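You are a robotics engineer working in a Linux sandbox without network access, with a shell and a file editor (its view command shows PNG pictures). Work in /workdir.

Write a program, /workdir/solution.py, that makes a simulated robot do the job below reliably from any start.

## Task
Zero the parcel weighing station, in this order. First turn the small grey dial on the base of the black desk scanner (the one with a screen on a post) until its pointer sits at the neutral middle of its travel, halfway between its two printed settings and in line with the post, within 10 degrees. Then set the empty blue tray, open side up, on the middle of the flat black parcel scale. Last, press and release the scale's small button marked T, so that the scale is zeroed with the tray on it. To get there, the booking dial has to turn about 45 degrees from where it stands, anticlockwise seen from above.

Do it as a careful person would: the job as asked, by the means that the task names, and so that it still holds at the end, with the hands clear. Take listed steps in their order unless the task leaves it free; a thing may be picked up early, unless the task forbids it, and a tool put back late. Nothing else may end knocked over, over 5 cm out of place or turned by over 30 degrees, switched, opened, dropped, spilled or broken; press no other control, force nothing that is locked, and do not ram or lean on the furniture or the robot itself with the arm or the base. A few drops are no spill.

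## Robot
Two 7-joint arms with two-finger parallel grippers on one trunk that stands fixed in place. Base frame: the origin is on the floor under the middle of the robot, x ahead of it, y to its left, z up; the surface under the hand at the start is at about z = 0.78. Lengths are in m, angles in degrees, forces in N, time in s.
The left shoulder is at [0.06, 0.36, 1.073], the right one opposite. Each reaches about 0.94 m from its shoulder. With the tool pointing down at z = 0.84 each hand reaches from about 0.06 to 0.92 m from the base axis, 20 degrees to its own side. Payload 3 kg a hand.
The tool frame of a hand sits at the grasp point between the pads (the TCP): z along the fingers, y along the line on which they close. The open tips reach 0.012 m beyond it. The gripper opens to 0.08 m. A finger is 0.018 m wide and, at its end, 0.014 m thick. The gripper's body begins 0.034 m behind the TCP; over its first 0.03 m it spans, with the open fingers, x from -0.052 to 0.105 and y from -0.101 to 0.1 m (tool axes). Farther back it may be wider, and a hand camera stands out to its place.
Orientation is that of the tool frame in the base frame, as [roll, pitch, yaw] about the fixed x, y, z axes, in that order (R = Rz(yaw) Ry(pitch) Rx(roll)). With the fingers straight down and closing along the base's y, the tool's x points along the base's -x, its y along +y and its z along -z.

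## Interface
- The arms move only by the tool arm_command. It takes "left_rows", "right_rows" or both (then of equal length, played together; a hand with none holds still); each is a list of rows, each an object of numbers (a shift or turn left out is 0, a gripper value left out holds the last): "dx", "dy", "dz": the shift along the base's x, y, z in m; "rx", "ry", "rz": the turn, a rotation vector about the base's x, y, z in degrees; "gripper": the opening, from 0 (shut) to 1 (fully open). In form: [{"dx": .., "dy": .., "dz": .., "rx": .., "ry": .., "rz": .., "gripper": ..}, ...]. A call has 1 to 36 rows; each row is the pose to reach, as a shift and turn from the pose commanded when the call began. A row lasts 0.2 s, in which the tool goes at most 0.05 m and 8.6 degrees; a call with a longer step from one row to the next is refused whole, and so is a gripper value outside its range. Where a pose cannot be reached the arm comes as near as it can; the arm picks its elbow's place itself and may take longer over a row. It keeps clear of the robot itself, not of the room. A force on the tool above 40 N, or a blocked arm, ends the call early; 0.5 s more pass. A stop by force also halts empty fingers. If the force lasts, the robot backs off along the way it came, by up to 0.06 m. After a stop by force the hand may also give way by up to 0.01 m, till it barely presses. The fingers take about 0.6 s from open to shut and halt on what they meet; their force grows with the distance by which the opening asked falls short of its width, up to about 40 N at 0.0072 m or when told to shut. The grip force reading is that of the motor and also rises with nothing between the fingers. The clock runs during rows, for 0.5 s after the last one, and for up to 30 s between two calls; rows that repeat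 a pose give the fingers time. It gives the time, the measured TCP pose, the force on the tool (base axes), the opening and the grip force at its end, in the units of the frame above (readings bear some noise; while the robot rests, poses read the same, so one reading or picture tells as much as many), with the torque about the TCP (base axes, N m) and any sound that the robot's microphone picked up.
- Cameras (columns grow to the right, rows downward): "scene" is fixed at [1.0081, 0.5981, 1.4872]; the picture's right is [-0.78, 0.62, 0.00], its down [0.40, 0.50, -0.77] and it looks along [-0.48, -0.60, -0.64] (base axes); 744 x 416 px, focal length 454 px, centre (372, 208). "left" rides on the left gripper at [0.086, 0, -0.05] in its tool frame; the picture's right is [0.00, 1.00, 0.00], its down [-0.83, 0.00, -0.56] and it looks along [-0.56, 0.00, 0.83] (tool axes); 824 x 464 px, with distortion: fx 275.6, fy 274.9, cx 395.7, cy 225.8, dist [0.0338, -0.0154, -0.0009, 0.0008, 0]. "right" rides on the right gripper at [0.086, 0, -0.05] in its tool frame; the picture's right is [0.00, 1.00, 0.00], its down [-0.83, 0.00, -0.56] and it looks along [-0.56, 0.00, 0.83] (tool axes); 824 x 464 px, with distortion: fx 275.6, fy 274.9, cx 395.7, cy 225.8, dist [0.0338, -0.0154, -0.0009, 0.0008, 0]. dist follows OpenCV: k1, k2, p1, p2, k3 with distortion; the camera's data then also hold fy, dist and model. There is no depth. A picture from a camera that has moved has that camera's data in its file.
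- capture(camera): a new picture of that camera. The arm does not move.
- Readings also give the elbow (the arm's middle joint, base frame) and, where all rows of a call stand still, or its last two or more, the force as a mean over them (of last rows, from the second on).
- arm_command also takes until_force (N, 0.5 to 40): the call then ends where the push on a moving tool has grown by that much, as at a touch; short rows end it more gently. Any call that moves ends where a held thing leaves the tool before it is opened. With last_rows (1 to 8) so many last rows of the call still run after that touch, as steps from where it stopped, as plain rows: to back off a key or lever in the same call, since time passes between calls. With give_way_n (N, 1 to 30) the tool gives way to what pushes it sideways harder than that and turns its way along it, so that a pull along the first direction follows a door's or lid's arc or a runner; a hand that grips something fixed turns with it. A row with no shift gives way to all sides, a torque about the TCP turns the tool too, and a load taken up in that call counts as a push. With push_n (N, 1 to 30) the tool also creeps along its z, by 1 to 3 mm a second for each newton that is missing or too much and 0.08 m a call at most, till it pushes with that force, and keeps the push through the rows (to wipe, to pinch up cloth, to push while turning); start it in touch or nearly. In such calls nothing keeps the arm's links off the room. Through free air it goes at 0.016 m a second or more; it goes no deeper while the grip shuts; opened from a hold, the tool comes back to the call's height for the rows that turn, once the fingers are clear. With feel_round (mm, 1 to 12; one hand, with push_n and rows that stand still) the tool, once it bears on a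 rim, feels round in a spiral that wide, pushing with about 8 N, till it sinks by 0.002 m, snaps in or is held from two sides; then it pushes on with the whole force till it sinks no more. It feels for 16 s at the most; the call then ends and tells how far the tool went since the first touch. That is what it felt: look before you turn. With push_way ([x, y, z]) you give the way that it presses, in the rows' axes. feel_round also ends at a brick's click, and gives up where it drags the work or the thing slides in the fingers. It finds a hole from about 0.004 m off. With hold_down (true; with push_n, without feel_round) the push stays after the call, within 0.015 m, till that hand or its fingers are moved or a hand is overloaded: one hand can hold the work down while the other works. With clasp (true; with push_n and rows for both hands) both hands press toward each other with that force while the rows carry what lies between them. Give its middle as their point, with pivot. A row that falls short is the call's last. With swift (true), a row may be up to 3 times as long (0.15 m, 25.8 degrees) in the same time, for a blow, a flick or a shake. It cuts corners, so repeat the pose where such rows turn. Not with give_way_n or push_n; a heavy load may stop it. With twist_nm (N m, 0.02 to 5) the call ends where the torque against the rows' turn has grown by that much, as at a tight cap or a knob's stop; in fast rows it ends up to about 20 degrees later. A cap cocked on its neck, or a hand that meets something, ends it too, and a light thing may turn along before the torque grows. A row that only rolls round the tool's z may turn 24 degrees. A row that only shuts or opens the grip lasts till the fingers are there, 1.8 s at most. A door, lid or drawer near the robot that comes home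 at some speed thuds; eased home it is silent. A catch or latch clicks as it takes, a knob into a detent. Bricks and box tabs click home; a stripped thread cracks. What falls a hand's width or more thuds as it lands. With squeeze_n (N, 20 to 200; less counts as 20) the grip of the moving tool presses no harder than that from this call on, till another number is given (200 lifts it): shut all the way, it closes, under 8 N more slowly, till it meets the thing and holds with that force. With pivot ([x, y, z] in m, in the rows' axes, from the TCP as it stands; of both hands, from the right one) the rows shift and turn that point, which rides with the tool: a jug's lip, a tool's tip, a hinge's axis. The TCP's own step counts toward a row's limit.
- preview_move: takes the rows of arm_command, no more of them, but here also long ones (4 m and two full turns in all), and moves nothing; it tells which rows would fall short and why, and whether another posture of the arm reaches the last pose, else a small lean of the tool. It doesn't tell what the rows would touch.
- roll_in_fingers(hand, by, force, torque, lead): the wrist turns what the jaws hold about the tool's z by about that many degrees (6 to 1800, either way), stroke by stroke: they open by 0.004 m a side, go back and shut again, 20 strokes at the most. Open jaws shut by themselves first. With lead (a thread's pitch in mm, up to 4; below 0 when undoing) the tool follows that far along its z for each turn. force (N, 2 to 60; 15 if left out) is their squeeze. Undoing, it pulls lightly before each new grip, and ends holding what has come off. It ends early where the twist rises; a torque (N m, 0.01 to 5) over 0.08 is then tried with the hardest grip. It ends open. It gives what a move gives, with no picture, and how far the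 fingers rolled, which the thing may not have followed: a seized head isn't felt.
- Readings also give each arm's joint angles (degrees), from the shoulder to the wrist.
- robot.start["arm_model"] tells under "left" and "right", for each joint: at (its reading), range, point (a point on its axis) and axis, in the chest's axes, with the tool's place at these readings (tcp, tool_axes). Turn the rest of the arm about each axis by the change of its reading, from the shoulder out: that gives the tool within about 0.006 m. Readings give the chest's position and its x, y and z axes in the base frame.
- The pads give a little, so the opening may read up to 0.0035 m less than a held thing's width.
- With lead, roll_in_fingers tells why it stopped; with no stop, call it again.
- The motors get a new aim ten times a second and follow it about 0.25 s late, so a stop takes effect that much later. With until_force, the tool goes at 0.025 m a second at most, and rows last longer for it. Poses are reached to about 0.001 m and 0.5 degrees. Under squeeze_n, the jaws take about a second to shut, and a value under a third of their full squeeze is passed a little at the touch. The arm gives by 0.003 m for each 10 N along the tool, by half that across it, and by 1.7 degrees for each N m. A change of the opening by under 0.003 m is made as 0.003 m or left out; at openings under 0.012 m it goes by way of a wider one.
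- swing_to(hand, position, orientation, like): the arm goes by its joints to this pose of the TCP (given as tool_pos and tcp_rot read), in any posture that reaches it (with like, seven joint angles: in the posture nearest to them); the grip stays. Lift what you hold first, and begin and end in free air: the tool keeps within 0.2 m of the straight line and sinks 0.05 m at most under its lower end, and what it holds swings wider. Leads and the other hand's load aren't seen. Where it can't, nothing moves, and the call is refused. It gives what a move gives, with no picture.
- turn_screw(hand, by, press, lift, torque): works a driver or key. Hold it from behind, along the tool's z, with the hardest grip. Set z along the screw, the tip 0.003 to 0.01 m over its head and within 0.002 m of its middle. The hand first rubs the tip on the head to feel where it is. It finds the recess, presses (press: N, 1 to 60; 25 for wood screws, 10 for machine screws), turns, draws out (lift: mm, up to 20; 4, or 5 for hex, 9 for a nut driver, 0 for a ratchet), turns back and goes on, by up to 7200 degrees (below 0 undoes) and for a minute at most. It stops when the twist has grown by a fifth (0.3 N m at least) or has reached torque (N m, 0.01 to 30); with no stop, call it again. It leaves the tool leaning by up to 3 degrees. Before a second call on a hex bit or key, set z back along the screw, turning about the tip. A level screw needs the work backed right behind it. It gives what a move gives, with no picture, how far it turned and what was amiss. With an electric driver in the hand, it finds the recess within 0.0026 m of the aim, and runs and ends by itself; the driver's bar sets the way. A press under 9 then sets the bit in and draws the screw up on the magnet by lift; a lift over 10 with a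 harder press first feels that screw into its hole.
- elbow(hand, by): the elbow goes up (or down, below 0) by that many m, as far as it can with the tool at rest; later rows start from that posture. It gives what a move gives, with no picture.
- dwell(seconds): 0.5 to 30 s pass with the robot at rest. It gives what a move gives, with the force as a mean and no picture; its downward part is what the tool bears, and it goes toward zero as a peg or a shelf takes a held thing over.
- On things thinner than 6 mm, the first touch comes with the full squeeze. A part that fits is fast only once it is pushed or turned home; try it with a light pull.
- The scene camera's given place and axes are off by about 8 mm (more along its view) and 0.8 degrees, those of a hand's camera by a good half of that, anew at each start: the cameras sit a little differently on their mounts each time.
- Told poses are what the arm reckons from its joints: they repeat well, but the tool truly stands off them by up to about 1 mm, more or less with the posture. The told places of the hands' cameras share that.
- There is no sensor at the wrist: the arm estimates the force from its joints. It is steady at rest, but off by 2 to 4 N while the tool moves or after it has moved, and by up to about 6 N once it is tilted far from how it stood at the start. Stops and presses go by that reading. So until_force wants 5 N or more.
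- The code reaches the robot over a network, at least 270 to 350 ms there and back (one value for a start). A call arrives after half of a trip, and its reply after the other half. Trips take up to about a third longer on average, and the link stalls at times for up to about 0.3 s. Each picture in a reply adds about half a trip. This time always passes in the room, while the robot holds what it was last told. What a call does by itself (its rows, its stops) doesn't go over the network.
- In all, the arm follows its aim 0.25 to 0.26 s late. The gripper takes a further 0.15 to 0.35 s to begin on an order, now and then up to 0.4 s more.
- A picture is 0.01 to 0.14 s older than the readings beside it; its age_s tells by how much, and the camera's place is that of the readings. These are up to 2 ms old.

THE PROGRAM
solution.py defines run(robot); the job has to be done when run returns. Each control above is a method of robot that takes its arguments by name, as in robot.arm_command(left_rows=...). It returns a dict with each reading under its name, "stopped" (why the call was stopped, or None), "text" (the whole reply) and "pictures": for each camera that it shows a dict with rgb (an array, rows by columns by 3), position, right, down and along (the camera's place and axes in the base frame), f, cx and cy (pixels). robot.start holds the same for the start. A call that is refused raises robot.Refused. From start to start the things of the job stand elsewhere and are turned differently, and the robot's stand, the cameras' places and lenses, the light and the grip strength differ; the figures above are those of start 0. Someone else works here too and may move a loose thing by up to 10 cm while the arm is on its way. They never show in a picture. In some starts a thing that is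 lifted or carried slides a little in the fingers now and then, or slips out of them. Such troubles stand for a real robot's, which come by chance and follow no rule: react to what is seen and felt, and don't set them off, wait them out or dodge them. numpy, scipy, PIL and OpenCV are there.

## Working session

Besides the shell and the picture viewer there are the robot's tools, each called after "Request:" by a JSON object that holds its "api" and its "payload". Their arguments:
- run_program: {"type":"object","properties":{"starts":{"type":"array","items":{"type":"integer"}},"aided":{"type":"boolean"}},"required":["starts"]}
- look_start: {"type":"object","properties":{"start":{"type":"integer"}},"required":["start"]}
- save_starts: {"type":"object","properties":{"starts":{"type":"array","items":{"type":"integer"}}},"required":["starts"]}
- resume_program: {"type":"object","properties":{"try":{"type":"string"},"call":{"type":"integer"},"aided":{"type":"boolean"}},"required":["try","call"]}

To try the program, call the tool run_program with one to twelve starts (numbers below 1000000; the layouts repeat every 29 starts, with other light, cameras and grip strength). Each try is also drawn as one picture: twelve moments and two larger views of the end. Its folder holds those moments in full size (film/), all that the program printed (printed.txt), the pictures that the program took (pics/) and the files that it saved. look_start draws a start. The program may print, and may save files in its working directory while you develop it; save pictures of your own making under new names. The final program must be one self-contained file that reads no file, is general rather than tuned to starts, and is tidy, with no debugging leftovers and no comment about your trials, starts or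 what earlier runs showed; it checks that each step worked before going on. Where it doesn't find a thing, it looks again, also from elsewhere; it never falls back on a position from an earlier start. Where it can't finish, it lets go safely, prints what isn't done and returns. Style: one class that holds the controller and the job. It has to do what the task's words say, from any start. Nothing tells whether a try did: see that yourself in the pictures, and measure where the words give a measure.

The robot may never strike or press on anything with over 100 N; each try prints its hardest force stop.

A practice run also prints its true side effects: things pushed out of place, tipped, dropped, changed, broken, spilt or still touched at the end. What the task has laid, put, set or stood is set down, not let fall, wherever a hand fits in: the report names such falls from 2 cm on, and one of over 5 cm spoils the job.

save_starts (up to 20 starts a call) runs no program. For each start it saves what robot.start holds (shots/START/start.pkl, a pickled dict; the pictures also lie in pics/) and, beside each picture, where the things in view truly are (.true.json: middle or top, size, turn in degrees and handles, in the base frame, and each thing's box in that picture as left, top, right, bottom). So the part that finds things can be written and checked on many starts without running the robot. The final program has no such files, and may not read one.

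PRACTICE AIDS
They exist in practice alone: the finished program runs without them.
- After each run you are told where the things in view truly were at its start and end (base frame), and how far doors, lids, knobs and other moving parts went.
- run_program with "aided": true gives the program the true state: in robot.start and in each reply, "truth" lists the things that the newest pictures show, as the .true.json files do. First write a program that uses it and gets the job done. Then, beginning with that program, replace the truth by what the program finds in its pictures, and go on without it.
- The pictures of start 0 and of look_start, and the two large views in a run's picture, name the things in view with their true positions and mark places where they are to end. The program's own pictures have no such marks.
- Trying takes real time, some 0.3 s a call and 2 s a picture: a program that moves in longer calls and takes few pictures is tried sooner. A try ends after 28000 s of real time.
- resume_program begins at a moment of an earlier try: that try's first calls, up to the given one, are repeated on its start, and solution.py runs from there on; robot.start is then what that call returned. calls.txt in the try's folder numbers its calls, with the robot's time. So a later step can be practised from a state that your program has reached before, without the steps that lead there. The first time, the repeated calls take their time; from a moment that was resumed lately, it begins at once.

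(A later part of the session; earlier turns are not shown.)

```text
start 4: the program ran to its end; ended at 96 s after 57 calls; force stops 0; side effects: none; picture: runs/006_start4/film.png
truly, at the start (base frame, m): booking dial middle [0.915, 0.23, 0.819], turned to 45.0 degrees (shut -45.0, open 45.0); weighing tray middle [0.287, -0.166, 0.795], turned -53.0 degrees; parcel scale pan top [0.688, 0.23, 0.808], turned -90.0 degrees; parcel scale tare button middle [0.555, 0.149, 0.809], slid to -0.0 (shut 0.0, open 0.002); stained parcel middle [0.34, 0.05, 0.832], turned -90.0 degrees; delivery card middle [0.53, -0.01, 0.78], turned -90.0 degrees; ink pad middle [0.644, -0.11, 0.787], turned -90.0 degrees; rubber stamp middle [0.67, 0.02, 0.819], turned -90.0 degrees; parcel scale middle [0.67, 0.23, 0.794], turned -90.0 degrees; mailing bag middle [0.565, 0.491, 0.793], turned -164.0 degrees; ink pad lid middle [0.716, -0.11, 0.784], turned to 178.0 degrees (shut 0.0, open 178.0)
truly, at the end (base frame, m): booking dial middle [0.915, 0.23, 0.819], turned to -0.8 degrees (shut -45.0, open 45.0); weighing tray middle [0.689, 0.234, 0.823], turned -90.0 degrees; parcel scale pan top [0.688, 0.23, 0.808], turned -90.0 degrees; parcel scale tare button middle [0.555, 0.149, 0.809], slid to -0.0 (shut 0.0, open 0.002); parcel scale middle [0.67, 0.23, 0.794], turned -90.0 degrees; rubber stamp middle [0.67, 0.02, 0.819], turned -90.0 degrees; delivery card middle [0.53, -0.01, 0.78], turned -90.0 degrees; stained parcel middle [0.34, 0.05, 0.832], turned -90.0 degrees; mailing bag middle [0.565, 0.491, 0.793], turned -164.0 degrees; printer power switch middle [0.847, 0.03, 0.859], turned to -12.0 degrees (shut -12.0, open 12.0); desk scanner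 middle [0.839, 0.23, 1.032], turned -90.0 degrees; ink pad middle [0.644, -0.11, 0.787], turned -90.0 degrees; clear key middle [0.925, 0.135, 0.813], slid to -0.0 (shut 0.0, open 0.003); print key middle [0.848, -0.05, 0.858], slid to -0.0 (shut 0.0, open 0.003); ink pad lid middle [0.716, -0.11, 0.784], turned to 178.0 degrees (shut 0.0, open 178.0); label printer middle [0.896, -0.01, 0.82], turned -90.0 degrees
truly, parts that move: booking dial turns from -45 (shut) to 45 (open) degrees: 45 at the start, -1.1 to 45 on the way, -0.8 at the end; parcel scale tare button slides from 0 (shut) to 2 (open) mm: -0 at the start, -0 to 1.5 on the way, -0 at the end; ink pad lid turns from 0 (shut) to 178 (open) degrees: 178 at the start, 178 to 178 on the way, 178 at the end; printer power switch turns from -12 (shut) to 12 (open) degrees: -12 at the start, -12 to -12 on the way, -12 at the end; clear key slides from 0 (shut) to 3 (open) mm: -0 at the start, -0 to -0 on the way, -0 at the end; print key slides from 0 (shut) to 3 (open) mm: -0 at the start, -0 to -0 on the way, -0 at the end; printer lid latch slides from 0 (shut) to 6 (open) mm: -0 at the start, -0 to -0 on the way, -0 at the end; printer lid turns from 0 (shut) to 105 (open) degrees: 0 at the start, 0 to 0 on the way, 0 at the end
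 -0.1] T [0.08, -0.28, -0.06] w 0.003 36.7 q [-58.4, 77.4, 79.3, 119.4, -84.7, 74.1, -30.8] stop stopped in row 5 (left hand): the force on the tool changed by as much as was asked; the commanded pose now lies on the row's line, as far along as the tool got pics []
    ["stopped in row 5 (left hand): the force on the tool changed by as much as was asked; the commanded pose now lies on the row's line, as far along as the tool got"]
    weighing tray ([0.69, 0.234, 0.823], -90.0, 0, [0.808, 0.838], None)
t 80.5 left [0.6021, 0.2305, 0.8278] [179.8, -0.2, 90.0] F [-1.9, 0.4, 0.4] T [-0.07, -0.25, 0.02] w 0.04 0.1 q [-58.2, 77.2, 79.3, 119.1, -84.0, 74.7, -31.0] stop None pics []
    weighing tray ([0.689, 0.234, 0.823], -90.0, 0, [0.808, 0.838], None)
t 82.4 left [0.6029, 0.2299, 0.8973] [179.2, 0.0, 90.0] F [0.9, 0.9, -1.1] T [-0.13, -0.07, -0.12] w 0.04 0.0 q [-60.3, 73.3, 86.7, 119.8, -77.6, 78.6, -32.1] stop None pics []
    weighing tray ([0.689, 0.234, 0.823], -90.0, 0, [0.808, 0.838], None)
t 84.7 left [0.5543, 0.1989, 0.9498] [-179.8, -0.2, 45.0] F [1.2, 0.3, -1.1] T [-0.04, 0.02, -0.06] w 0.0 28.9 q [-61.9, 73.8, 95.3, 125.6, -73.8, 85.0, -71.3] stop None pics []
t 87.1 left [0.5854, 0.2085, 0.9506] [179.9, -21.7, 0.1] F [0.4, 0.3, -0.6] T [-0.13, -0.16, 0.02] w 0.0 28.8 q [-67.5, 74.8, 94.3, 133.8, -96.5, 74.4, -109.8] stop None pics []
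t 89.6 left [0.5553, 0.1492, 0.85] [179.9, -0.1, 0.2] F [0.7, -0.2, -1.1] T [0.02, 0.16, -0.04] w 0.0 28.9 q [-52.6, 80.1, 84.0, 123.2, -84.9, 79.5, -110.3] stop None pics []
t 92.5 left [0.5551, 0.1487, 0.8199] [179.9, -0.1, 0.1] F [0.9, 0.3, 1.3] T [-0.03, -0.04, -0.04] w 0.0 29.0 q [-51.7, 81.5, 80.6, 122.7, -87.8, 77.4, -109.9] stop stopped in row 10 (left hand): the force on the tool changed by as much as was asked; the commanded pose now lies on the row's line, as far along as the tool got pics []
    ['heard: click', "stopped in row 10 (left hand): the force on the tool changed by as much as was asked; the commanded pose now lies on the row's line, as far along as the tool got"]
    parcel scale tare button ([0.555, 0.149, 0.808], None, None, None, 0.0015)
t 94.2 left [0.5547, 0.1492, 0.8691] [179.9, -0.2, 0.2] F [0.4, -0.3, -2.0] T [-0.04, -0.02, -0.14] w 0.0 28.6 q [-53.1, 79.0, 86.1, 123.5, -83.0, 80.5, -110.4] stop None pics []
t 95.7 left [0.5855, 0.2086, 0.9505] [-179.8, -21.7, -0.2] F [0.4, -0.1, -0.8] T [-0.08, -0.1, -0.08] w 0.0 28.3 q [-67.5, 74.7, 94.3, 133.8, -96.5, 74.5, -110.0] stop None pics []

start 5: the program ran to its end; ended at 96 s after 57 calls; force stops 0; side effects: none; picture: runs/006_start5/film.png
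truly, at the start (base frame, m): booking dial middle [0.915, 0.18, 0.819], turned to 45.0 degrees (shut -45.0, open 45.0); weighing tray middle [0.351, -0.216, 0.795], turned 11.0 degrees; parcel scale pan top [0.688, 0.18, 0.808], turned -90.0 degrees; parcel scale tare button middle [0.555, 0.099, 0.809], slid to -0.0 (shut 0.0, open 0.002); mailing bag middle [0.565, 0.441, 0.793], turned -164.0 degrees; rubber stamp middle [0.67, -0.03, 0.819], turned -90.0 degrees; ink pad middle [0.643, -0.16, 0.787], turned -90.0 degrees; print key middle [0.848, -0.1, 0.858], slid to -0.0 (shut 0.0, open 0.003); ink pad lid middle [0.716, -0.16, 0.784], turned to 178.0 degrees (shut 0.0, open 178.0); delivery card middle [0.53, -0.06, 0.78], turned -90.0 degrees; printer power switch middle [0.847, -0.02, 0.859], turned to -12.0 degrees (shut -12.0, open 12.0); printer lid latch middle [0.883, -0.105, 0.864], slid to -0.0 (shut 0.0, open 0.006); parcel scale middle [0.67, 0.18, 0.794], turned -90.0 degrees; scanner trigger middle [0.909, -0.25, 0.885], slid to -0.0 (shut 0.0, open 0.004); hand scanner middle [0.911, -0.25, 0.866], turned -90.0 degrees; stained parcel middle [0.34, 0.0, 0.832], turned -90.0 degrees
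truly, at the end (base frame, m): booking dial middle [0.915, 0.18, 0.819], turned to 0.9 degrees (shut -45.0, open 45.0); weighing tray middle [0.712, 0.162, 0.823], turned -90.0 degrees; parcel scale pan top [0.688, 0.18, 0.808], turned -90.0 degrees; parcel scale tare button middle [0.555, 0.099, 0.809], slid to -0.0 (shut 0.0, open 0.002); parcel scale middle [0.67, 0.18, 0.794], turned -90.0 degrees; rubber stamp middle [0.67, -0.03, 0.819], turned -90.0 degrees; delivery card middle [0.53, -0.06, 0.78], turned -90.0 degrees; stained parcel middle [0.34, 0.0, 0.832], turned -90.0 degrees; mailing bag middle [0.565, 0.441, 0.793], turned -164.0 degrees; printer power switch middle [0.847, -0.02, 0.859], turned to -12.0 degrees (shut -12.0, open 12.0); desk scanner middle [0.839, 0.18, 1.032], turned -90.0 degrees; ink pad middle [0.643, -0.16, 0.787], turned -90.0 degrees; clear key middle [0.925, 0.085, 0.813], slid to -0.0 (shut 0.0, open 0.003); print key middle [0.848, -0.1, 0.858], slid to -0.0 (shut 0.0, open 0.003); ink pad lid middle [0.716, -0.16, 0.784], turned to 178.0 degrees (shut 0.0, open 178.0); scanner power switch middle [0.925, 0.275, 0.814], turned to -12.0 degrees (shut -12.0, open 12.0)
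truly, parts that move: booking dial turns from -45 (shut) to 45 (open) degrees: 45 at the start, 0.9 to 45 on the way, 0.9 at the end; parcel scale tare button slides from 0 (shut) to 2 (open) mm: -0 at the start, -0 to 1.6 on the way, -0 at the end; print key slides from 0 (shut) to 3 (open) mm: -0 at the start, -0 to -0 on the way, -0 at the end; ink pad lid turns from 0 (shut) to 178 (open) degrees: 178 at the start, 178 to 178 on the way, 178 at the end; printer power switch turns from -12 (shut) to 12 (open) degrees: -12 at the start, -12 to -12 on the way, -12 at the end; printer lid latch slides from 0 (shut) to 6 (open) mm: -0 at the start, -0 to -0 on the way, -0 at the end; scanner trigger slides from 0 (shut) to 4 (open) mm: -0 at the start, -0 to -0 on the way, -0 at the end; clear key slides from 0 (shut) to 3 (open) mm: -0 at the start, -0 to -0 on the way, -0 at the end
179.6, -0.2, 90.2] F [-1.1, -0.3, 1.9] T [-0.41, 0.05, -0.17] w 0.0024 38.6 q [19.2, 26.1, -0.9, 122.7, 0.1, 30.9, -71.5] stop stopped in row 5 (left hand): the force on the tool changed by as much as was asked; the commanded pose now lies on the row's line, as far along as the tool got pics []
    ["stopped in row 5 (left hand): the force on the tool changed by as much as was asked; the commanded pose now lies on the row's line, as far along as the tool got"]
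    weighing tray ([0.688, 0.18, 0.823], -90.0, 0, [0.808, 0.838], None)
t 80.7 left [0.6018, 0.1798, 0.8281] [-179.9, 0.1, 90.2] F [1.1, -1.5, -0.1] T [0.19, 0.26, -0.13] w 0.0403 0.0 q [18.9, 26.1, -0.5, 122.6, 0.6, 31.4, -71.9] stop None pics []
    weighing tray ([0.688, 0.18, 0.823], -90.0, 0, [0.808, 0.838], None)
t 82.6 left [0.6032, 0.1809, 0.8983] [179.6, -0.2, 90.2] F [-0.3, 0.2, 0.1] T [0.03, 0.15, 0.01] w 0.0403 0.1 q [18.8, 17.8, -0.5, 122.7, -0.3, 39.2, -71.3] stop None pics []
    weighing tray ([0.688, 0.18, 0.823], -90.0, 0, [0.808, 0.838], None)
t 84.8 left [0.5548, 0.1489, 0.9497] [179.8, -0.2, 44.6] F [0.7, 0.3, 0.2] T [-0.17, 0.18, -0.3] w 0.0 26.7 q [16.0, 7.6, 7.1, 128.5, -1.5, 43.8, -111.2] stop None pics []
t 87.2 left [0.5847, 0.1587, 0.95] [180.0, -22.0, 0.4] F [0.1, -0.8, -0.4] T [-0.08, 0.15, 0.06] w 0.0 27.0 q [14.7, 6.6, 5.3, 136.8, -27.4, 17.8, -135.0] stop None pics []
t 89.4 left [0.5547, 0.099, 0.8508] [-180.0, 0.2, 0.2] F [0.1, 1.0, 0.3] T [-0.05, 0.1, -0.22] w 0.0 26.2 q [13.3, 22.6, 14.1, 125.1, -9.6, 33.5, -145.4] stop None pics []
t 92.2 left [0.5561, 0.0987, 0.8212] [179.9, 0.2, -0.2] F [-0.5, 0.1, 2.9] T [0.11, -0.02, -0.03] w 0.0 26.6 q [15.5, 26.4, 11.6, 124.4, -10.0, 30.1, -145.7] stop stopped in row 10 (left hand): the force on the tool changed by as much as was asked; the commanded pose now lies on the row's line, as far along as the tool got pics []
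    ['heard: click', "stopped in row 10 (left hand): the force on the tool changed by as much as was asked; the commanded pose now lies on the row's line, as far along as the tool got"]
    parcel scale tare button ([0.555, 0.099, 0.807], None, None, None, 0.0016)
t 93.9 left [0.555, 0.0995, 0.8691] [179.9, 0.2, -0.2] F [-0.9, 0.2, -0.6] T [-0.11, -0.04, -0.01] w 0.0 26.5 q [13.9, 20.2, 13.7, 125.3, -7.8, 35.5, -147.1] stop None pics []
t 95.3 left [0.585, 0.1585, 0.9503] [-180.0, -22.2, 0.0] F [0.7, 0.4, -0.5] T [-0.24, 0.2, -0.19] w 0.0 26.7 q [14.7, 6.5, 5.1, 136.9, -27.3, 17.3, -135.5] stop None pics []

start 6: the program ran to its end; ended at 95 s after 57 calls; force stops 0; side effects: none; picture: runs/006_start6/film.png
truly, at the start (base frame, m): booking dial middle [0.915, 0.18, 0.819], turned to 45.0 degrees (shut -45.0, open 45.0); weighing tray middle [0.321, -0.264, 0.795], turned 4.0 degrees; parcel scale pan top [0.688, 0.18, 0.808], turned -90.0 degrees; parcel scale tare button middle [0.555, 0.099, 0.809], slid to -0.0 (shut 0.0, open 0.002); mailing bag middle [0.565, 0.441, 0.793], turned -164.0 degrees; parcel scale middle [0.67, 0.18, 0.794], turned -90.0 degrees; ink pad middle [0.643, -0.16, 0.787], turned -90.0 degrees; delivery card middle [0.53, -0.06, 0.78], turned -90.0 degrees; rubber stamp middle [0.67, -0.03, 0.819], turned -90.0 degrees; ink pad lid middle [0.716, -0.16, 0.784], turned to 178.0 degrees (shut 0.0, open 178.0); mailing bag middle [0.829, 0.432, 0.796], turned -104.0 degrees; desk scanner middle [0.839, 0.18, 1.032], turned -90.0 degrees; print key middle [0.848, -0.1, 0.858], slid to -0.0 (shut 0.0, open 0.003); stained parcel middle [0.34, 0.0, 0.832], turned -90.0 degrees; mailing bag middle [0.597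, 0.675, 0.795], turned -70.0 degrees; scanner trigger middle [0.909, -0.25, 0.885], slid to -0.0 (shut 0.0, open 0.004)
truly, at the end (base frame, m): booking dial middle [0.915, 0.18, 0.819], turned to 1.1 degrees (shut -45.0, open 45.0); weighing tray middle [0.687, 0.18, 0.823], turned -90.0 degrees; parcel scale pan top [0.688, 0.18, 0.808], turned -90.0 degrees; parcel scale tare button middle [0.555, 0.099, 0.809], slid to -0.0 (shut 0.0, open 0.002); parcel scale middle [0.67, 0.18, 0.794], turned -90.0 degrees; rubber stamp middle [0.67, -0.03, 0.819], turned -90.0 degrees; delivery card middle [0.53, -0.06, 0.78], turned -90.0 degrees; stained parcel middle [0.34, 0.0, 0.832], turned -90.0 degrees; mailing bag middle [0.565, 0.441, 0.793], turned -164.0 degrees; printer power switch middle [0.847, -0.02, 0.859], turned to -12.0 degrees (shut -12.0, open 12.0); desk scanner middle [0.839, 0.18, 1.032], turned -90.0 degrees; ink pad middle [0.643, -0.16, 0.787], turned -90.0 degrees; clear key middle [0.925, 0.085, 0.813], slid to -0.0 (shut 0.0, open 0.003); print key middle [0.848, -0.1, 0.858], slid to -0.0 (shut 0.0, open 0.003); ink pad lid middle [0.716, -0.16, 0.784], turned to 178.0 degrees (shut 0.0, open 178.0); scanner power switch middle [0.925, 0.275, 0.814], turned to -12.0 degrees (shut -12.0, open 12.0)
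truly, parts that move: booking dial turns from -45 (shut) to 45 (open) degrees: 45 at the start, 1 to 45 on the way, 1.1 at the end; parcel scale tare button slides from 0 (shut) to 2 (open) mm: -0 at the start, -0 to 1.4 on the way, -0 at the end; ink pad lid turns from 0 (shut) to 178 (open) degrees: 178 at the start, 178 to 178 on the way, 178 at the end; print key slides from 0 (shut) to 3 (open) mm: -0 at the start, -0 to -0 on the way, -0 at the end; scanner trigger slides from 0 (shut) to 4 (open) mm: -0 at the start, -0 to -0 on the way, -0 at the end; printer power switch turns from -12 (shut) to 12 (open) degrees: -12 at the start, -12 to -12 on the way, -12 at the end; clear key slides from 0 (shut) to 3 (open) mm: -0 at the start, -0 to -0 on the way, -0 at the end; scanner power switch turns from -12 (shut) to 12 (open) degrees: -12 at the start, -12 to -12 on the way, -12 at the end
8, 0.916], -90.0, 0, [0.9, 0.932], None)
t 75.8 left [0.6024, 0.1799, 0.8495] [180.0, 0.1, 90.0] F [0.2, -0.3, -0.8] T [0.06, 0.25, 0.07] w 0.0025 34.0 q [19.4, 23.5, -1.0, 122.8, 0.9, 33.7, -72.3] stop None pics []
    weighing tray ([0.688, 0.18, 0.844], -90.0, 0, [0.828, 0.86], None)
t 78.1 left [0.6015, 0.1801, 0.8277] [179.8, -0.1, 90.0] F [0.4, 0.6, 2.8] T [-0.2, 0.33, 0.25] w 0.0025 34.5 q [19.5, 26.1, -1.0, 122.8, 0.5, 31.0, -71.9] stop None pics []
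    weighing tray ([0.687, 0.18, 0.823], -90.0, 0, [0.808, 0.838], None)
t 80.1 left [0.6018, 0.1802, 0.8257] [179.8, -0.1, 90.0] F [0.5, 0.0, 0.5] T [-0.08, 0.15, 0.28] w 0.0405 0.0 q [19.4, 26.4, -1.0, 122.7, 0.6, 30.8, -72.0] stop None pics []
    weighing tray ([0.687, 0.18, 0.823], -90.0, 0, [0.808, 0.838], None)
t 82.0 left [0.601, 0.1804, 0.8978] [179.8, -0.1, 90.0] F [-0.1, 0.3, -1.3] T [0.07, 0.11, -0.05] w 0.0405 0.0 q [19.1, 17.6, -0.7, 123.1, 0.1, 39.2, -71.6] stop None pics []
    weighing tray ([0.687, 0.18, 0.823], -90.0, 0, [0.808, 0.838], None)
t 84.2 left [0.5555, 0.1481, 0.9503] [-179.8, -0.1, 44.4] F [0.1, -1.2, 0.1] T [0.11, 0.12, 0.07] w 0.0 23.8 q [16.4, 7.8, 6.8, 128.0, -1.5, 44.4, -111.3] stop None pics []
t 86.5 left [0.5845, 0.1594, 0.9503] [179.9, -21.8, 0.2] F [-1.0, -1.2, 0.2] T [0.02, 0.08, 0.2] w 0.0 24.2 q [14.7, 6.6, 5.2, 136.8, -26.4, 17.8, -136.2] stop None pics []
t 88.8 left [0.5551, 0.0986, 0.8489] [179.9, -0.1, 0.3] F [-1.1, -0.4, 1.2] T [-0.07, 0.15, 0.12] w 0.0 23.9 q [16.0, 22.5, 11.4, 125.3, -8.0, 32.7, -146.3] stop None pics []
t 91.7 left [0.5552, 0.0989, 0.8223] [-179.8, -0.1, 0.0] F [-0.9, -0.3, 2.0] T [0.11, 0.01, 0.26] w 0.0 23.8 q [16.6, 26.0, 10.7, 124.8, -9.9, 29.9, -145.3] stop stopped in row 10 (left hand): the force on the tool changed by as much as was asked; the commanded pose now lies on the row's line, as far along as the tool got pics []
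    ['heard: click', "stopped in row 10 (left hand): the force on the tool changed by as much as was asked; the commanded pose now lies on the row's line, as far along as the tool got"]
    parcel scale tare button ([0.555, 0.099, 0.808], None, None, None, 0.0014)
t 93.3 left [0.5545, 0.0987, 0.8692] [-179.8, -0.1, 0.0] F [-0.9, 0.4, 0.2] T [-0.07, 0.11, 0.16] w 0.0 24.1 q [15.0, 20.0, 12.7, 125.4, -7.9, 35.3, -146.6] stop None pics []
t 94.8 left [0.5856, 0.1595, 0.9501] [179.6, -21.9, -0.1] F [-0.1, -1.5, -0.5] T [0.22, -0.03, 0.22] w 0.0 24.9 q [15.2, 6.6, 4.6, 136.9, -25.8, 17.2, -137.0] stop None pics []

start 7: the program ran to its end; ended at 95 s after 57 calls; force stops 0; side effects: none; picture: runs/006_start7/film.png
truly, at the start (base frame, m): booking dial middle [0.915, 0.23, 0.819], turned to 45.0 degrees (shut -45.0, open 45.0); weighing tray middle [0.39, -0.184, 0.795], turned 1.0 degrees; parcel scale pan top [0.688, 0.23, 0.808], turned -90.0 degrees; parcel scale tare button middle [0.555, 0.149, 0.809], slid to -0.0 (shut 0.0, open 0.002); scanner trigger middle [0.909, -0.2, 0.885], slid to -0.0 (shut 0.0, open 0.004); hand scanner middle [0.911, -0.2, 0.866], turned -90.0 degrees; print key middle [0.848, -0.05, 0.858], slid to -0.0 (shut 0.0, open 0.003); ink pad middle [0.643, -0.11, 0.787], turned -90.0 degrees; printer lid latch middle [0.883, -0.055, 0.864], slid to -0.0 (shut 0.0, open 0.006); ink pad lid middle [0.716, -0.11, 0.784], turned to 178.0 degrees (shut 0.0, open 178.0); mailing bag middle [0.565, 0.491, 0.793], turned -164.0 degrees; parcel scale middle [0.67, 0.23, 0.794], turned -90.0 degrees; printer power switch middle [0.847, 0.03, 0.859], turned to -12.0 degrees (shut -12.0, open 12.0); rubber stamp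 middle [0.67, 0.02, 0.819], turned -90.0 degrees; stained parcel middle [0.34, 0.05, 0.832], turned -90.0 degrees
truly, at the end (base frame, m): booking dial middle [0.915, 0.23, 0.819], turned to 1.0 degrees (shut -45.0, open 45.0); weighing tray middle [0.689, 0.23, 0.823], turned -90.0 degrees; parcel scale pan top [0.688, 0.23, 0.808], turned -90.0 degrees; parcel scale tare button middle [0.555, 0.149, 0.809], slid to -0.0 (shut 0.0, open 0.002); parcel scale middle [0.67, 0.23, 0.794], turned -90.0 degrees; rubber stamp middle [0.67, 0.02, 0.819], turned -90.0 degrees; delivery card middle [0.53, -0.01, 0.78], turned -90.0 degrees; stained parcel middle [0.34, 0.05, 0.832], turned -90.0 degrees; mailing bag middle [0.565, 0.491, 0.793], turned -164.0 degrees; printer power switch middle [0.847, 0.03, 0.859], turned to -12.0 degrees (shut -12.0, open 12.0); desk scanner middle [0.839, 0.23, 1.032], turned -90.0 degrees; ink pad middle [0.643, -0.11, 0.787], turned -90.0 degrees; clear key middle [0.925, 0.135, 0.813], slid to -0.0 (shut 0.0, open 0.003); print key middle [0.848, -0.05, 0.858], slid to -0.0 (shut 0.0, open 0.003); ink pad lid middle [0.716, -0.11, 0.784], turned to 178.0 degrees (shut 0.0, open 178.0); scanner power switch middle [0.925, 0.325, 0.814], turned to -12.0 degrees (shut -12.0, open 12.0)
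truly, parts that move: booking dial turns from -45 (shut) to 45 (open) degrees: 45 at the start, 1 to 45 on the way, 1 at the end; parcel scale tare button slides from 0 (shut) to 2 (open) mm: -0 at the start, -0 to 1.5 on the way, -0 at the end; scanner trigger slides from 0 (shut) to 4 (open) mm: -0 at the start, -0 to -0 on the way, -0 at the end; print key slides from 0 (shut) to 3 (open) mm: -0 at the start, -0 to -0 on the way, -0 at the end; printer lid latch slides from 0 (shut) to 6 (open) mm: -0 at the start, -0 to -0 on the way, -0 at the end; ink pad lid turns from 0 (shut) to 178 (open) degrees: 178 at the start, 178 to 178 on the way, 178 at the end; printer power switch turns from -12 (shut) to 12 (open) degrees: -12 at the start, -12 to -12 on the way, -12 at the end; clear key slides from 0 (shut) to 3 (open) mm: -0 at the start, -0 to -0 on the way, -0 at the end
180.0, 0.1, 90.2] F [-2.4, -0.5, 0.3] T [-0.04, -0.5, 0.17] w 0.0024 31.4 q [17.8, 24.7, -4.1, 125.3, 3.7, 30.1, -79.0] stop stopped in row 5 (left hand): the force on the tool changed by as much as was asked; the commanded pose now lies on the row's line, as far along as the tool got pics []
    ["stopped in row 5 (left hand): the force on the tool changed by as much as was asked; the commanded pose now lies on the row's line, as far along as the tool got"]
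    weighing tray ([0.689, 0.23, 0.823], -90.0, 0, [0.808, 0.838], None)
t 79.8 left [0.6029, 0.2298, 0.828] [180.0, 0.2, 90.2] F [-2.3, -0.2, 1.3] T [0.0, -0.45, 0.2] w 0.0405 0.1 q [17.8, 24.7, -4.1, 125.4, 3.7, 30.0, -79.0] stop None pics []
    weighing tray ([0.689, 0.23, 0.823], -90.0, 0, [0.808, 0.838], None)
t 81.7 left [0.6035, 0.23, 0.8982] [180.0, 0.1, 90.2] F [0.2, -1.1, -0.5] T [0.19, -0.14, -0.01] w 0.0405 0.0 q [17.8, 16.1, -4.4, 125.4, 2.2, 38.5, -77.9] stop None pics []
    weighing tray ([0.689, 0.23, 0.823], -90.0, 0, [0.808, 0.838], None)
t 83.9 left [0.5542, 0.1986, 0.9502] [-179.9, -0.2, 45.0] F [-0.7, -0.3, 0.7] T [0.13, -0.23, -0.03] w 0.0 22.4 q [16.2, 4.9, 2.0, 132.0, -0.6, 43.1, -116.4] stop None pics []
t 86.3 left [0.5849, 0.2084, 0.9495] [-179.9, -21.8, 0.0] F [-0.9, -1.3, 0.5] T [-0.01, -0.13, 0.19] w 0.0 22.5 q [13.9, 4.4, 0.9, 140.5, -21.9, 15.1, -144.9] stop None pics []
t 88.5 left [0.555, 0.149, 0.8505] [179.9, -0.2, 0.1] F [-1.4, 0.2, 0.6] T [-0.03, -0.32, -0.02] w 0.0 22.3 q [13.6, 19.4, 9.1, 130.0, -5.8, 30.6, -152.7] stop None pics []
t 91.3 left [0.5556, 0.1497, 0.821] [179.9, -0.2, 0.2] F [-1.4, 0.5, 3.7] T [0.13, -0.23, -0.12] w 0.0 22.4 q [15.5, 23.3, 7.0, 129.5, -6.0, 27.2, -152.6] stop stopped in row 10 (left hand): the force on the tool changed by as much as was asked; the commanded pose now lies on the row's line, as far along as the tool got pics []
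    ['heard: click', "stopped in row 10 (left hand): the force on the tool changed by as much as was asked; the commanded pose now lies on the row's line, as far along as the tool got"]
    parcel scale tare button ([0.555, 0.149, 0.808], None, None, None, 0.0015)
t 92.9 left [0.5545, 0.1492, 0.8692] [179.9, -0.2, 0.2] F [-1.1, 0.4, 0.5] T [0.07, -0.29, 0.13] w 0.0 22.7 q [14.2, 16.8, 8.6, 130.2, -4.5, 33.0, -153.5] stop None pics []
t 94.5 left [0.5855, 0.2082, 0.9501] [-180.0, -22.1, -0.3] F [-0.3, -0.9, 0.6] T [-0.16, -0.25, 0.06] w 0.0 22.6 q [13.5, 4.3, 1.3, 140.6, -22.1, 14.6, -145.1] stop None pics []

start 8: the program ran to its end; ended at 99 s after 57 calls; force stops 0; side effects: none; picture: runs/006_start8/film.png
truly, at the start (base frame, m): booking dial middle [0.915, 0.23, 0.819], turned to 45.0 degrees (shut -45.0, open 45.0); weighing tray middle [0.313, -0.172, 0.795], turned -162.0 degrees; parcel scale pan top [0.688, 0.23, 0.808], turned -90.0 degrees; parcel scale tare button middle [0.555, 0.149, 0.809], slid to -0.0 (shut 0.0, open 0.002); mailing bag middle [0.565, 0.491, 0.793], turned -164.0 degrees; parcel scale middle [0.67, 0.23, 0.794], turned -90.0 degrees; stained parcel middle [0.34, 0.05, 0.832], turned -90.0 degrees; delivery card middle [0.53, -0.01, 0.78], turned -90.0 degrees; rubber stamp middle [0.67, 0.02, 0.819], turned -90.0 degrees; ink pad middle [0.643, -0.11, 0.787], turned -90.0 degrees
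truly, at the end (base frame, m): booking dial middle [0.915, 0.23, 0.819], turned to 0.3 degrees (shut -45.0, open 45.0); weighing tray middle [0.689, 0.229, 0.823], turned 90.0 degrees; parcel scale pan top [0.688, 0.23, 0.808], turned -90.0 degrees; parcel scale tare button middle [0.555, 0.149, 0.809], slid to -0.0 (shut 0.0, open 0.002); parcel scale middle [0.67, 0.23, 0.794], turned -90.0 degrees; rubber stamp middle [0.67, 0.02, 0.819], turned -90.0 degrees; delivery card middle [0.53, -0.01, 0.78], turned -90.0 degrees; stained parcel middle [0.34, 0.05, 0.832], turned -90.0 degrees; mailing bag middle [0.565, 0.491, 0.793], turned -164.0 degrees; printer power switch middle [0.847, 0.03, 0.859], turned to -12.0 degrees (shut -12.0, open 12.0); desk scanner middle [0.839, 0.23, 1.032], turned -90.0 degrees; ink pad middle [0.643, -0.11, 0.787], turned -90.0 degrees; clear key middle [0.925, 0.135, 0.813], slid to -0.0 (shut 0.0, open 0.003); print key middle [0.848, -0.05, 0.858], slid to -0.0 (shut 0.0, open 0.003); ink pad lid middle [0.716, -0.11, 0.784], turned to 178.0 degrees (shut 0.0, open 178.0); scanner power switch middle [0.925, 0.325, 0.814], turned to -12.0 degrees (shut -12.0, open 12.0)
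truly, parts that move: booking dial turns from -45 (shut) to 45 (open) degrees: 45 at the start, 0.2 to 45 on the way, 0.3 at the end; parcel scale tare button slides from 0 (shut) to 2 (open) mm: -0 at the start, -0 to 1.7 on the way, -0 at the end; printer power switch turns from -12 (shut) to 12 (open) degrees: -12 at the start, -12 to -12 on the way, -12 at the end; clear key slides from 0 (shut) to 3 (open) mm: -0 at the start, -0 to -0 on the way, -0 at the end; scanner power switch turns from -12 (shut) to 12 (open) degrees: -12 at the start, -12 to -12 on the way, -12 at the end; ink pad lid turns from 0 (shut) to 178 (open) degrees: 178 at the start, 178 to 178 on the way, 178 at the end; print key slides from 0 (shut) to 3 (open) mm: -0 at the start, -0 to -0 on the way, -0 at the end; printer lid latch slides from 0 (shut) to 6 (open) mm: -0 at the start, -0 to -0 on the way, -0 at the end
89.8] F [-0.6, -1.0, 1.6] T [0.41, -0.08, 0.11] w 0.0025 32.9 q [18.2, 24.6, -4.5, 125.6, 3.9, 29.8, -79.4] stop stopped in row 5 (left hand): the force on the tool changed by as much as was asked; the commanded pose now lies on the row's line, as far along as the tool got pics []
    ["stopped in row 5 (left hand): the force on the tool changed by as much as was asked; the commanded pose now lies on the row's line, as far along as the tool got"]
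    weighing tray ([0.688, 0.229, 0.823], 90.0, 0, [0.808, 0.838], None)
t 83.6 left [0.6028, 0.2302, 0.8282] [-179.8, 0.4, 89.8] F [0.3, -0.8, -0.4] T [-0.02, -0.01, 0.09] w 0.0403 0.1 q [17.8, 24.6, -4.2, 125.3, 4.3, 30.3, -79.9] stop None pics []
    weighing tray ([0.689, 0.229, 0.823], 90.0, 0, [0.808, 0.838], None)
t 85.5 left [0.6019, 0.23, 0.8986] [179.8, 0.1, 89.8] F [-0.2, -0.2, -0.6] T [-0.15, 0.02, -0.09] w 0.0403 0.0 q [18.2, 15.8, -4.8, 125.8, 2.2, 38.3, -78.2] stop None pics []
    weighing tray ([0.689, 0.229, 0.823], 90.0, 0, [0.808, 0.838], None)
t 87.6 left [0.5555, 0.1987, 0.9495] [179.7, -0.4, 45.0] F [-0.3, -0.1, -0.3] T [-0.21, -0.13, -0.16] w 0.0 23.1 q [16.4, 4.9, 1.6, 132.1, -0.5, 42.5, -116.6] stop None pics []
t 89.8 left [0.5848, 0.2095, 0.9499] [-180.0, -21.7, -0.1] F [-0.4, -1.0, -0.4] T [0.01, -0.2, 0.17] w 0.0 23.8 q [14.2, 4.2, 0.6, 140.6, -21.4, 15.2, -145.6] stop None pics []
t 92.8 left [0.5554, 0.1491, 0.8502] [-179.8, 0.1, 0.1] F [-0.7, 0.6, -0.5] T [-0.11, -0.02, -0.06] w 0.0 23.4 q [13.9, 19.5, 8.8, 129.6, -5.9, 31.3, -152.7] stop None pics []
t 95.5 left [0.5551, 0.1492, 0.8212] [-179.8, 0.1, 0.1] F [-0.1, 0.3, 2.3] T [-0.08, -0.06, -0.06] w 0.0 23.4 q [16.1, 23.4, 6.5, 129.3, -5.8, 27.7, -152.7] stop stopped in row 10 (left hand): the force on the tool changed by as much as was asked; the commanded pose now lies on the row's line, as far along as the tool got pics []
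    ['heard: click', "stopped in row 10 (left hand): the force on the tool changed by as much as was asked; the commanded pose now lies on the row's line, as far along as the tool got"]
    parcel scale tare button ([0.555, 0.149, 0.807], None, None, None, 0.0017)
t 97.2 left [0.5551, 0.1493, 0.8692] [-179.8, 0.0, 0.1] F [-0.4, -0.9, -0.6] T [-0.12, -0.08, -0.1] w 0.0 23.2 q [14.9, 16.9, 7.9, 129.8, -4.4, 33.5, -153.7] stop None pics []
t 98.6 left [0.5847, 0.209, 0.9504] [179.6, -22.2, 0.1] F [-1.0, 0.8, -1.0] T [-0.24, -0.16, 0.03] w 0.0 23.6 q [14.0, 4.1, 0.7, 141.0, -21.6, 14.3, -145.2] stop None pics []

start 9: the program ran to its end; ended at 95 s after 57 calls; force stops 0; side effects: none; picture: runs/006_start9/film.png
truly, at the start (base frame, m): booking dial middle [0.915, 0.18, 0.819], turned to 45.0 degrees (shut -45.0, open 45.0); weighing tray middle [0.329, -0.169, 0.795], turned 7.0 degrees; parcel scale pan top [0.688, 0.18, 0.808], turned -90.0 degrees; parcel scale tare button middle [0.555, 0.099, 0.809], slid to -0.0 (shut 0.0, open 0.002); ink pad middle [0.643, -0.16, 0.787], turned -90.0 degrees; rubber stamp middle [0.67, -0.03, 0.819], turned -90.0 degrees; ink pad lid middle [0.716, -0.16, 0.784], turned to 178.0 degrees (shut 0.0, open 178.0); print key middle [0.848, -0.1, 0.858], slid to -0.0 (shut 0.0, open 0.003); printer lid latch middle [0.883, -0.105, 0.864], slid to -0.0 (shut 0.0, open 0.006); delivery card middle [0.53, -0.06, 0.78], turned -90.0 degrees; printer power switch middle [0.847, -0.02, 0.859], turned to -12.0 degrees (shut -12.0, open 12.0); scanner trigger middle [0.909, -0.25, 0.885], slid to -0.0 (shut 0.0, open 0.004); hand scanner middle [0.911, -0.25, 0.866], turned -90.0 degrees; label printer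 middle [0.896, -0.06, 0.82], turned -90.0 degrees; printer lid middle [0.951, -0.06, 0.868], turned to 0.0 degrees (shut 0.0, open 105.0); mailing bag middle [0.565, 0.441, 0.793], turned -164.0 degrees
truly, at the end (base frame, m): booking dial middle [0.915, 0.18, 0.819], turned to 1.4 degrees (shut -45.0, open 45.0); weighing tray middle [0.689, 0.181, 0.823], turned -90.0 degrees; parcel scale pan top [0.688, 0.18, 0.808], turned -90.0 degrees; parcel scale tare button middle [0.555, 0.099, 0.809], slid to -0.0 (shut 0.0, open 0.002); parcel scale middle [0.67, 0.18, 0.794], turned -90.0 degrees; rubber stamp middle [0.67, -0.03, 0.819], turned -90.0 degrees; delivery card middle [0.53, -0.06, 0.78], turned -90.0 degrees; stained parcel middle [0.34, 0.0, 0.832], turned -90.0 degrees; mailing bag middle [0.565, 0.441, 0.793], turned -164.0 degrees; printer power switch middle [0.847, -0.02, 0.859], turned to -12.0 degrees (shut -12.0, open 12.0); desk scanner middle [0.839, 0.18, 1.032], turned -90.0 degrees; ink pad middle [0.643, -0.16, 0.787], turned -90.0 degrees; clear key middle [0.925, 0.085, 0.813], slid to -0.0 (shut 0.0, open 0.003); print key middle [0.848, -0.1, 0.858], slid to -0.0 (shut 0.0, open 0.003); ink pad lid middle [0.716, -0.16, 0.784], turned to 178.0 degrees (shut 0.0, open 178.0); scanner power switch middle [0.925, 0.275, 0.814], turned to -12.0 degrees (shut -12.0, open 12.0)
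truly, parts that move: booking dial turns from -45 (shut) to 45 (open) degrees: 45 at the start, 1.4 to 45 on the way, 1.4 at the end; parcel scale tare button slides from 0 (shut) to 2 (open) mm: -0 at the start, -0 to 1.4 on the way, -0 at the end; ink pad lid turns from 0 (shut) to 178 (open) degrees: 178 at the start, 178 to 178 on the way, 178 at the end; print key slides from 0 (shut) to 3 (open) mm: -0 at the start, -0 to -0 on the way, -0 at the end; printer lid latch slides from 0 (shut) to 6 (open) mm: -0 at the start, -0 to -0 on the way, -0 at the end; printer power switch turns from -12 (shut) to 12 (open) degrees: -12 at the start, -12 to -12 on the way, -12 at the end; scanner trigger slides from 0 (shut) to 4 (open) mm: -0 at the start, -0 to -0 on the way, -0 at the end; printer lid turns from 0 (shut) to 105 (open) degrees: 0 at the start, 0 to 0 on the way, 0 at the end
.914], -90.0, 1, [0.897, 0.931], None)
t 74.1 left [0.6019, 0.1794, 0.8493] [179.9, 0.2, 89.7] F [0.1, -0.9, 2.1] T [0.06, 0.13, -0.06] w 0.0024 35.3 q [19.5, 23.4, -1.1, 123.0, 1.0, 33.4, -72.5] stop None pics []
    weighing tray ([0.688, 0.179, 0.843], -90.0, 1, [0.826, 0.86], None)
t 76.5 left [0.6029, 0.1802, 0.8279] [179.5, 0.2, 90.3] F [0.7, 0.8, 5.0] T [-0.25, -0.09, 0.04] w 0.0024 34.9 q [19.4, 26.1, -1.0, 122.8, 0.9, 30.5, -72.0] stop None pics []
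    weighing tray ([0.689, 0.181, 0.823], -90.0, 0, [0.808, 0.838], None)
t 79.4 left [0.6027, 0.1802, 0.8279] [179.4, 0.2, 90.3] F [-0.5, 0.8, 2.5] T [-0.12, -0.04, -0.12] w 0.0396 0.1 q [19.4, 26.1, -1.0, 122.9, 0.8, 30.4, -72.0] stop None pics []
    weighing tray ([0.689, 0.181, 0.823], -90.0, 0, [0.808, 0.838], None)
t 81.3 left [0.6022, 0.1802, 0.8966] [-179.8, -0.2, 90.2] F [0.1, 1.4, 2.4] T [-0.22, 0.08, -0.12] w 0.0396 0.1 q [19.2, 18.0, -0.9, 122.5, 0.2, 39.7, -71.5] stop None pics []
    weighing tray ([0.689, 0.181, 0.823], -90.0, 0, [0.808, 0.838], None)
t 83.5 left [0.5555, 0.149, 0.9497] [-179.8, 0.0, 44.7] F [-0.4, 1.9, 0.9] T [-0.2, 0.0, -0.14] w 0.0 27.7 q [16.5, 7.8, 6.6, 128.1, -1.4, 44.4, -111.2] stop None pics []
t 85.8 left [0.5848, 0.1581, 0.9506] [179.7, -21.9, 0.0] F [-0.7, 0.0, 0.6] T [-0.1, 0.25, 0.0] w 0.0 27.4 q [14.8, 6.6, 5.2, 136.9, -25.9, 17.4, -136.8] stop None pics []
t 88.0 left [0.5553, 0.1001, 0.8502] [-179.7, 0.1, 0.2] F [-1.1, -0.9, 2.4] T [0.09, -0.05, -0.05] w 0.0 27.3 q [13.9, 22.6, 13.5, 125.0, -9.9, 33.5, -145.2] stop None pics []
t 90.8 left [0.5548, 0.0986, 0.8209] [179.6, -0.3, 0.1] F [-1.4, -0.6, 4.2] T [0.12, 0.02, -0.14] w 0.0 27.5 q [15.6, 26.2, 11.5, 125.1, -9.9, 29.1, -145.3] stop stopped in row 10 (left hand): the force on the tool changed by as much as was asked; the commanded pose now lies on the row's line, as far along as the tool got pics []
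    ['heard: click', "stopped in row 10 (left hand): the force on the tool changed by as much as was asked; the commanded pose now lies on the row's line, as far along as the tool got"]
    parcel scale tare button ([0.555, 0.099, 0.808], None, None, None, 0.0014)
t 92.4 left [0.555, 0.0991, 0.8691] [179.7, 0.1, 0.0] F [-0.5, 1.3, 1.1] T [-0.12, 0.11, -0.15] w 0.0 27.0 q [13.9, 20.1, 13.7, 125.3, -7.7, 35.3, -147.0] stop None pics []
t 93.9 left [0.5854, 0.1583, 0.9502] [180.0, -22.0, -0.2] F [0.2, -0.1, 0.1] T [-0.1, 0.22, -0.22] w 0.0 26.7 q [14.6, 6.6, 5.3, 136.8, -26.8, 17.5, -136.1] stop None pics []

start 10: the program ran to its end; ended at 93 s after 57 calls; force stops 0; side effects: none; picture: runs/006_start10/film.png
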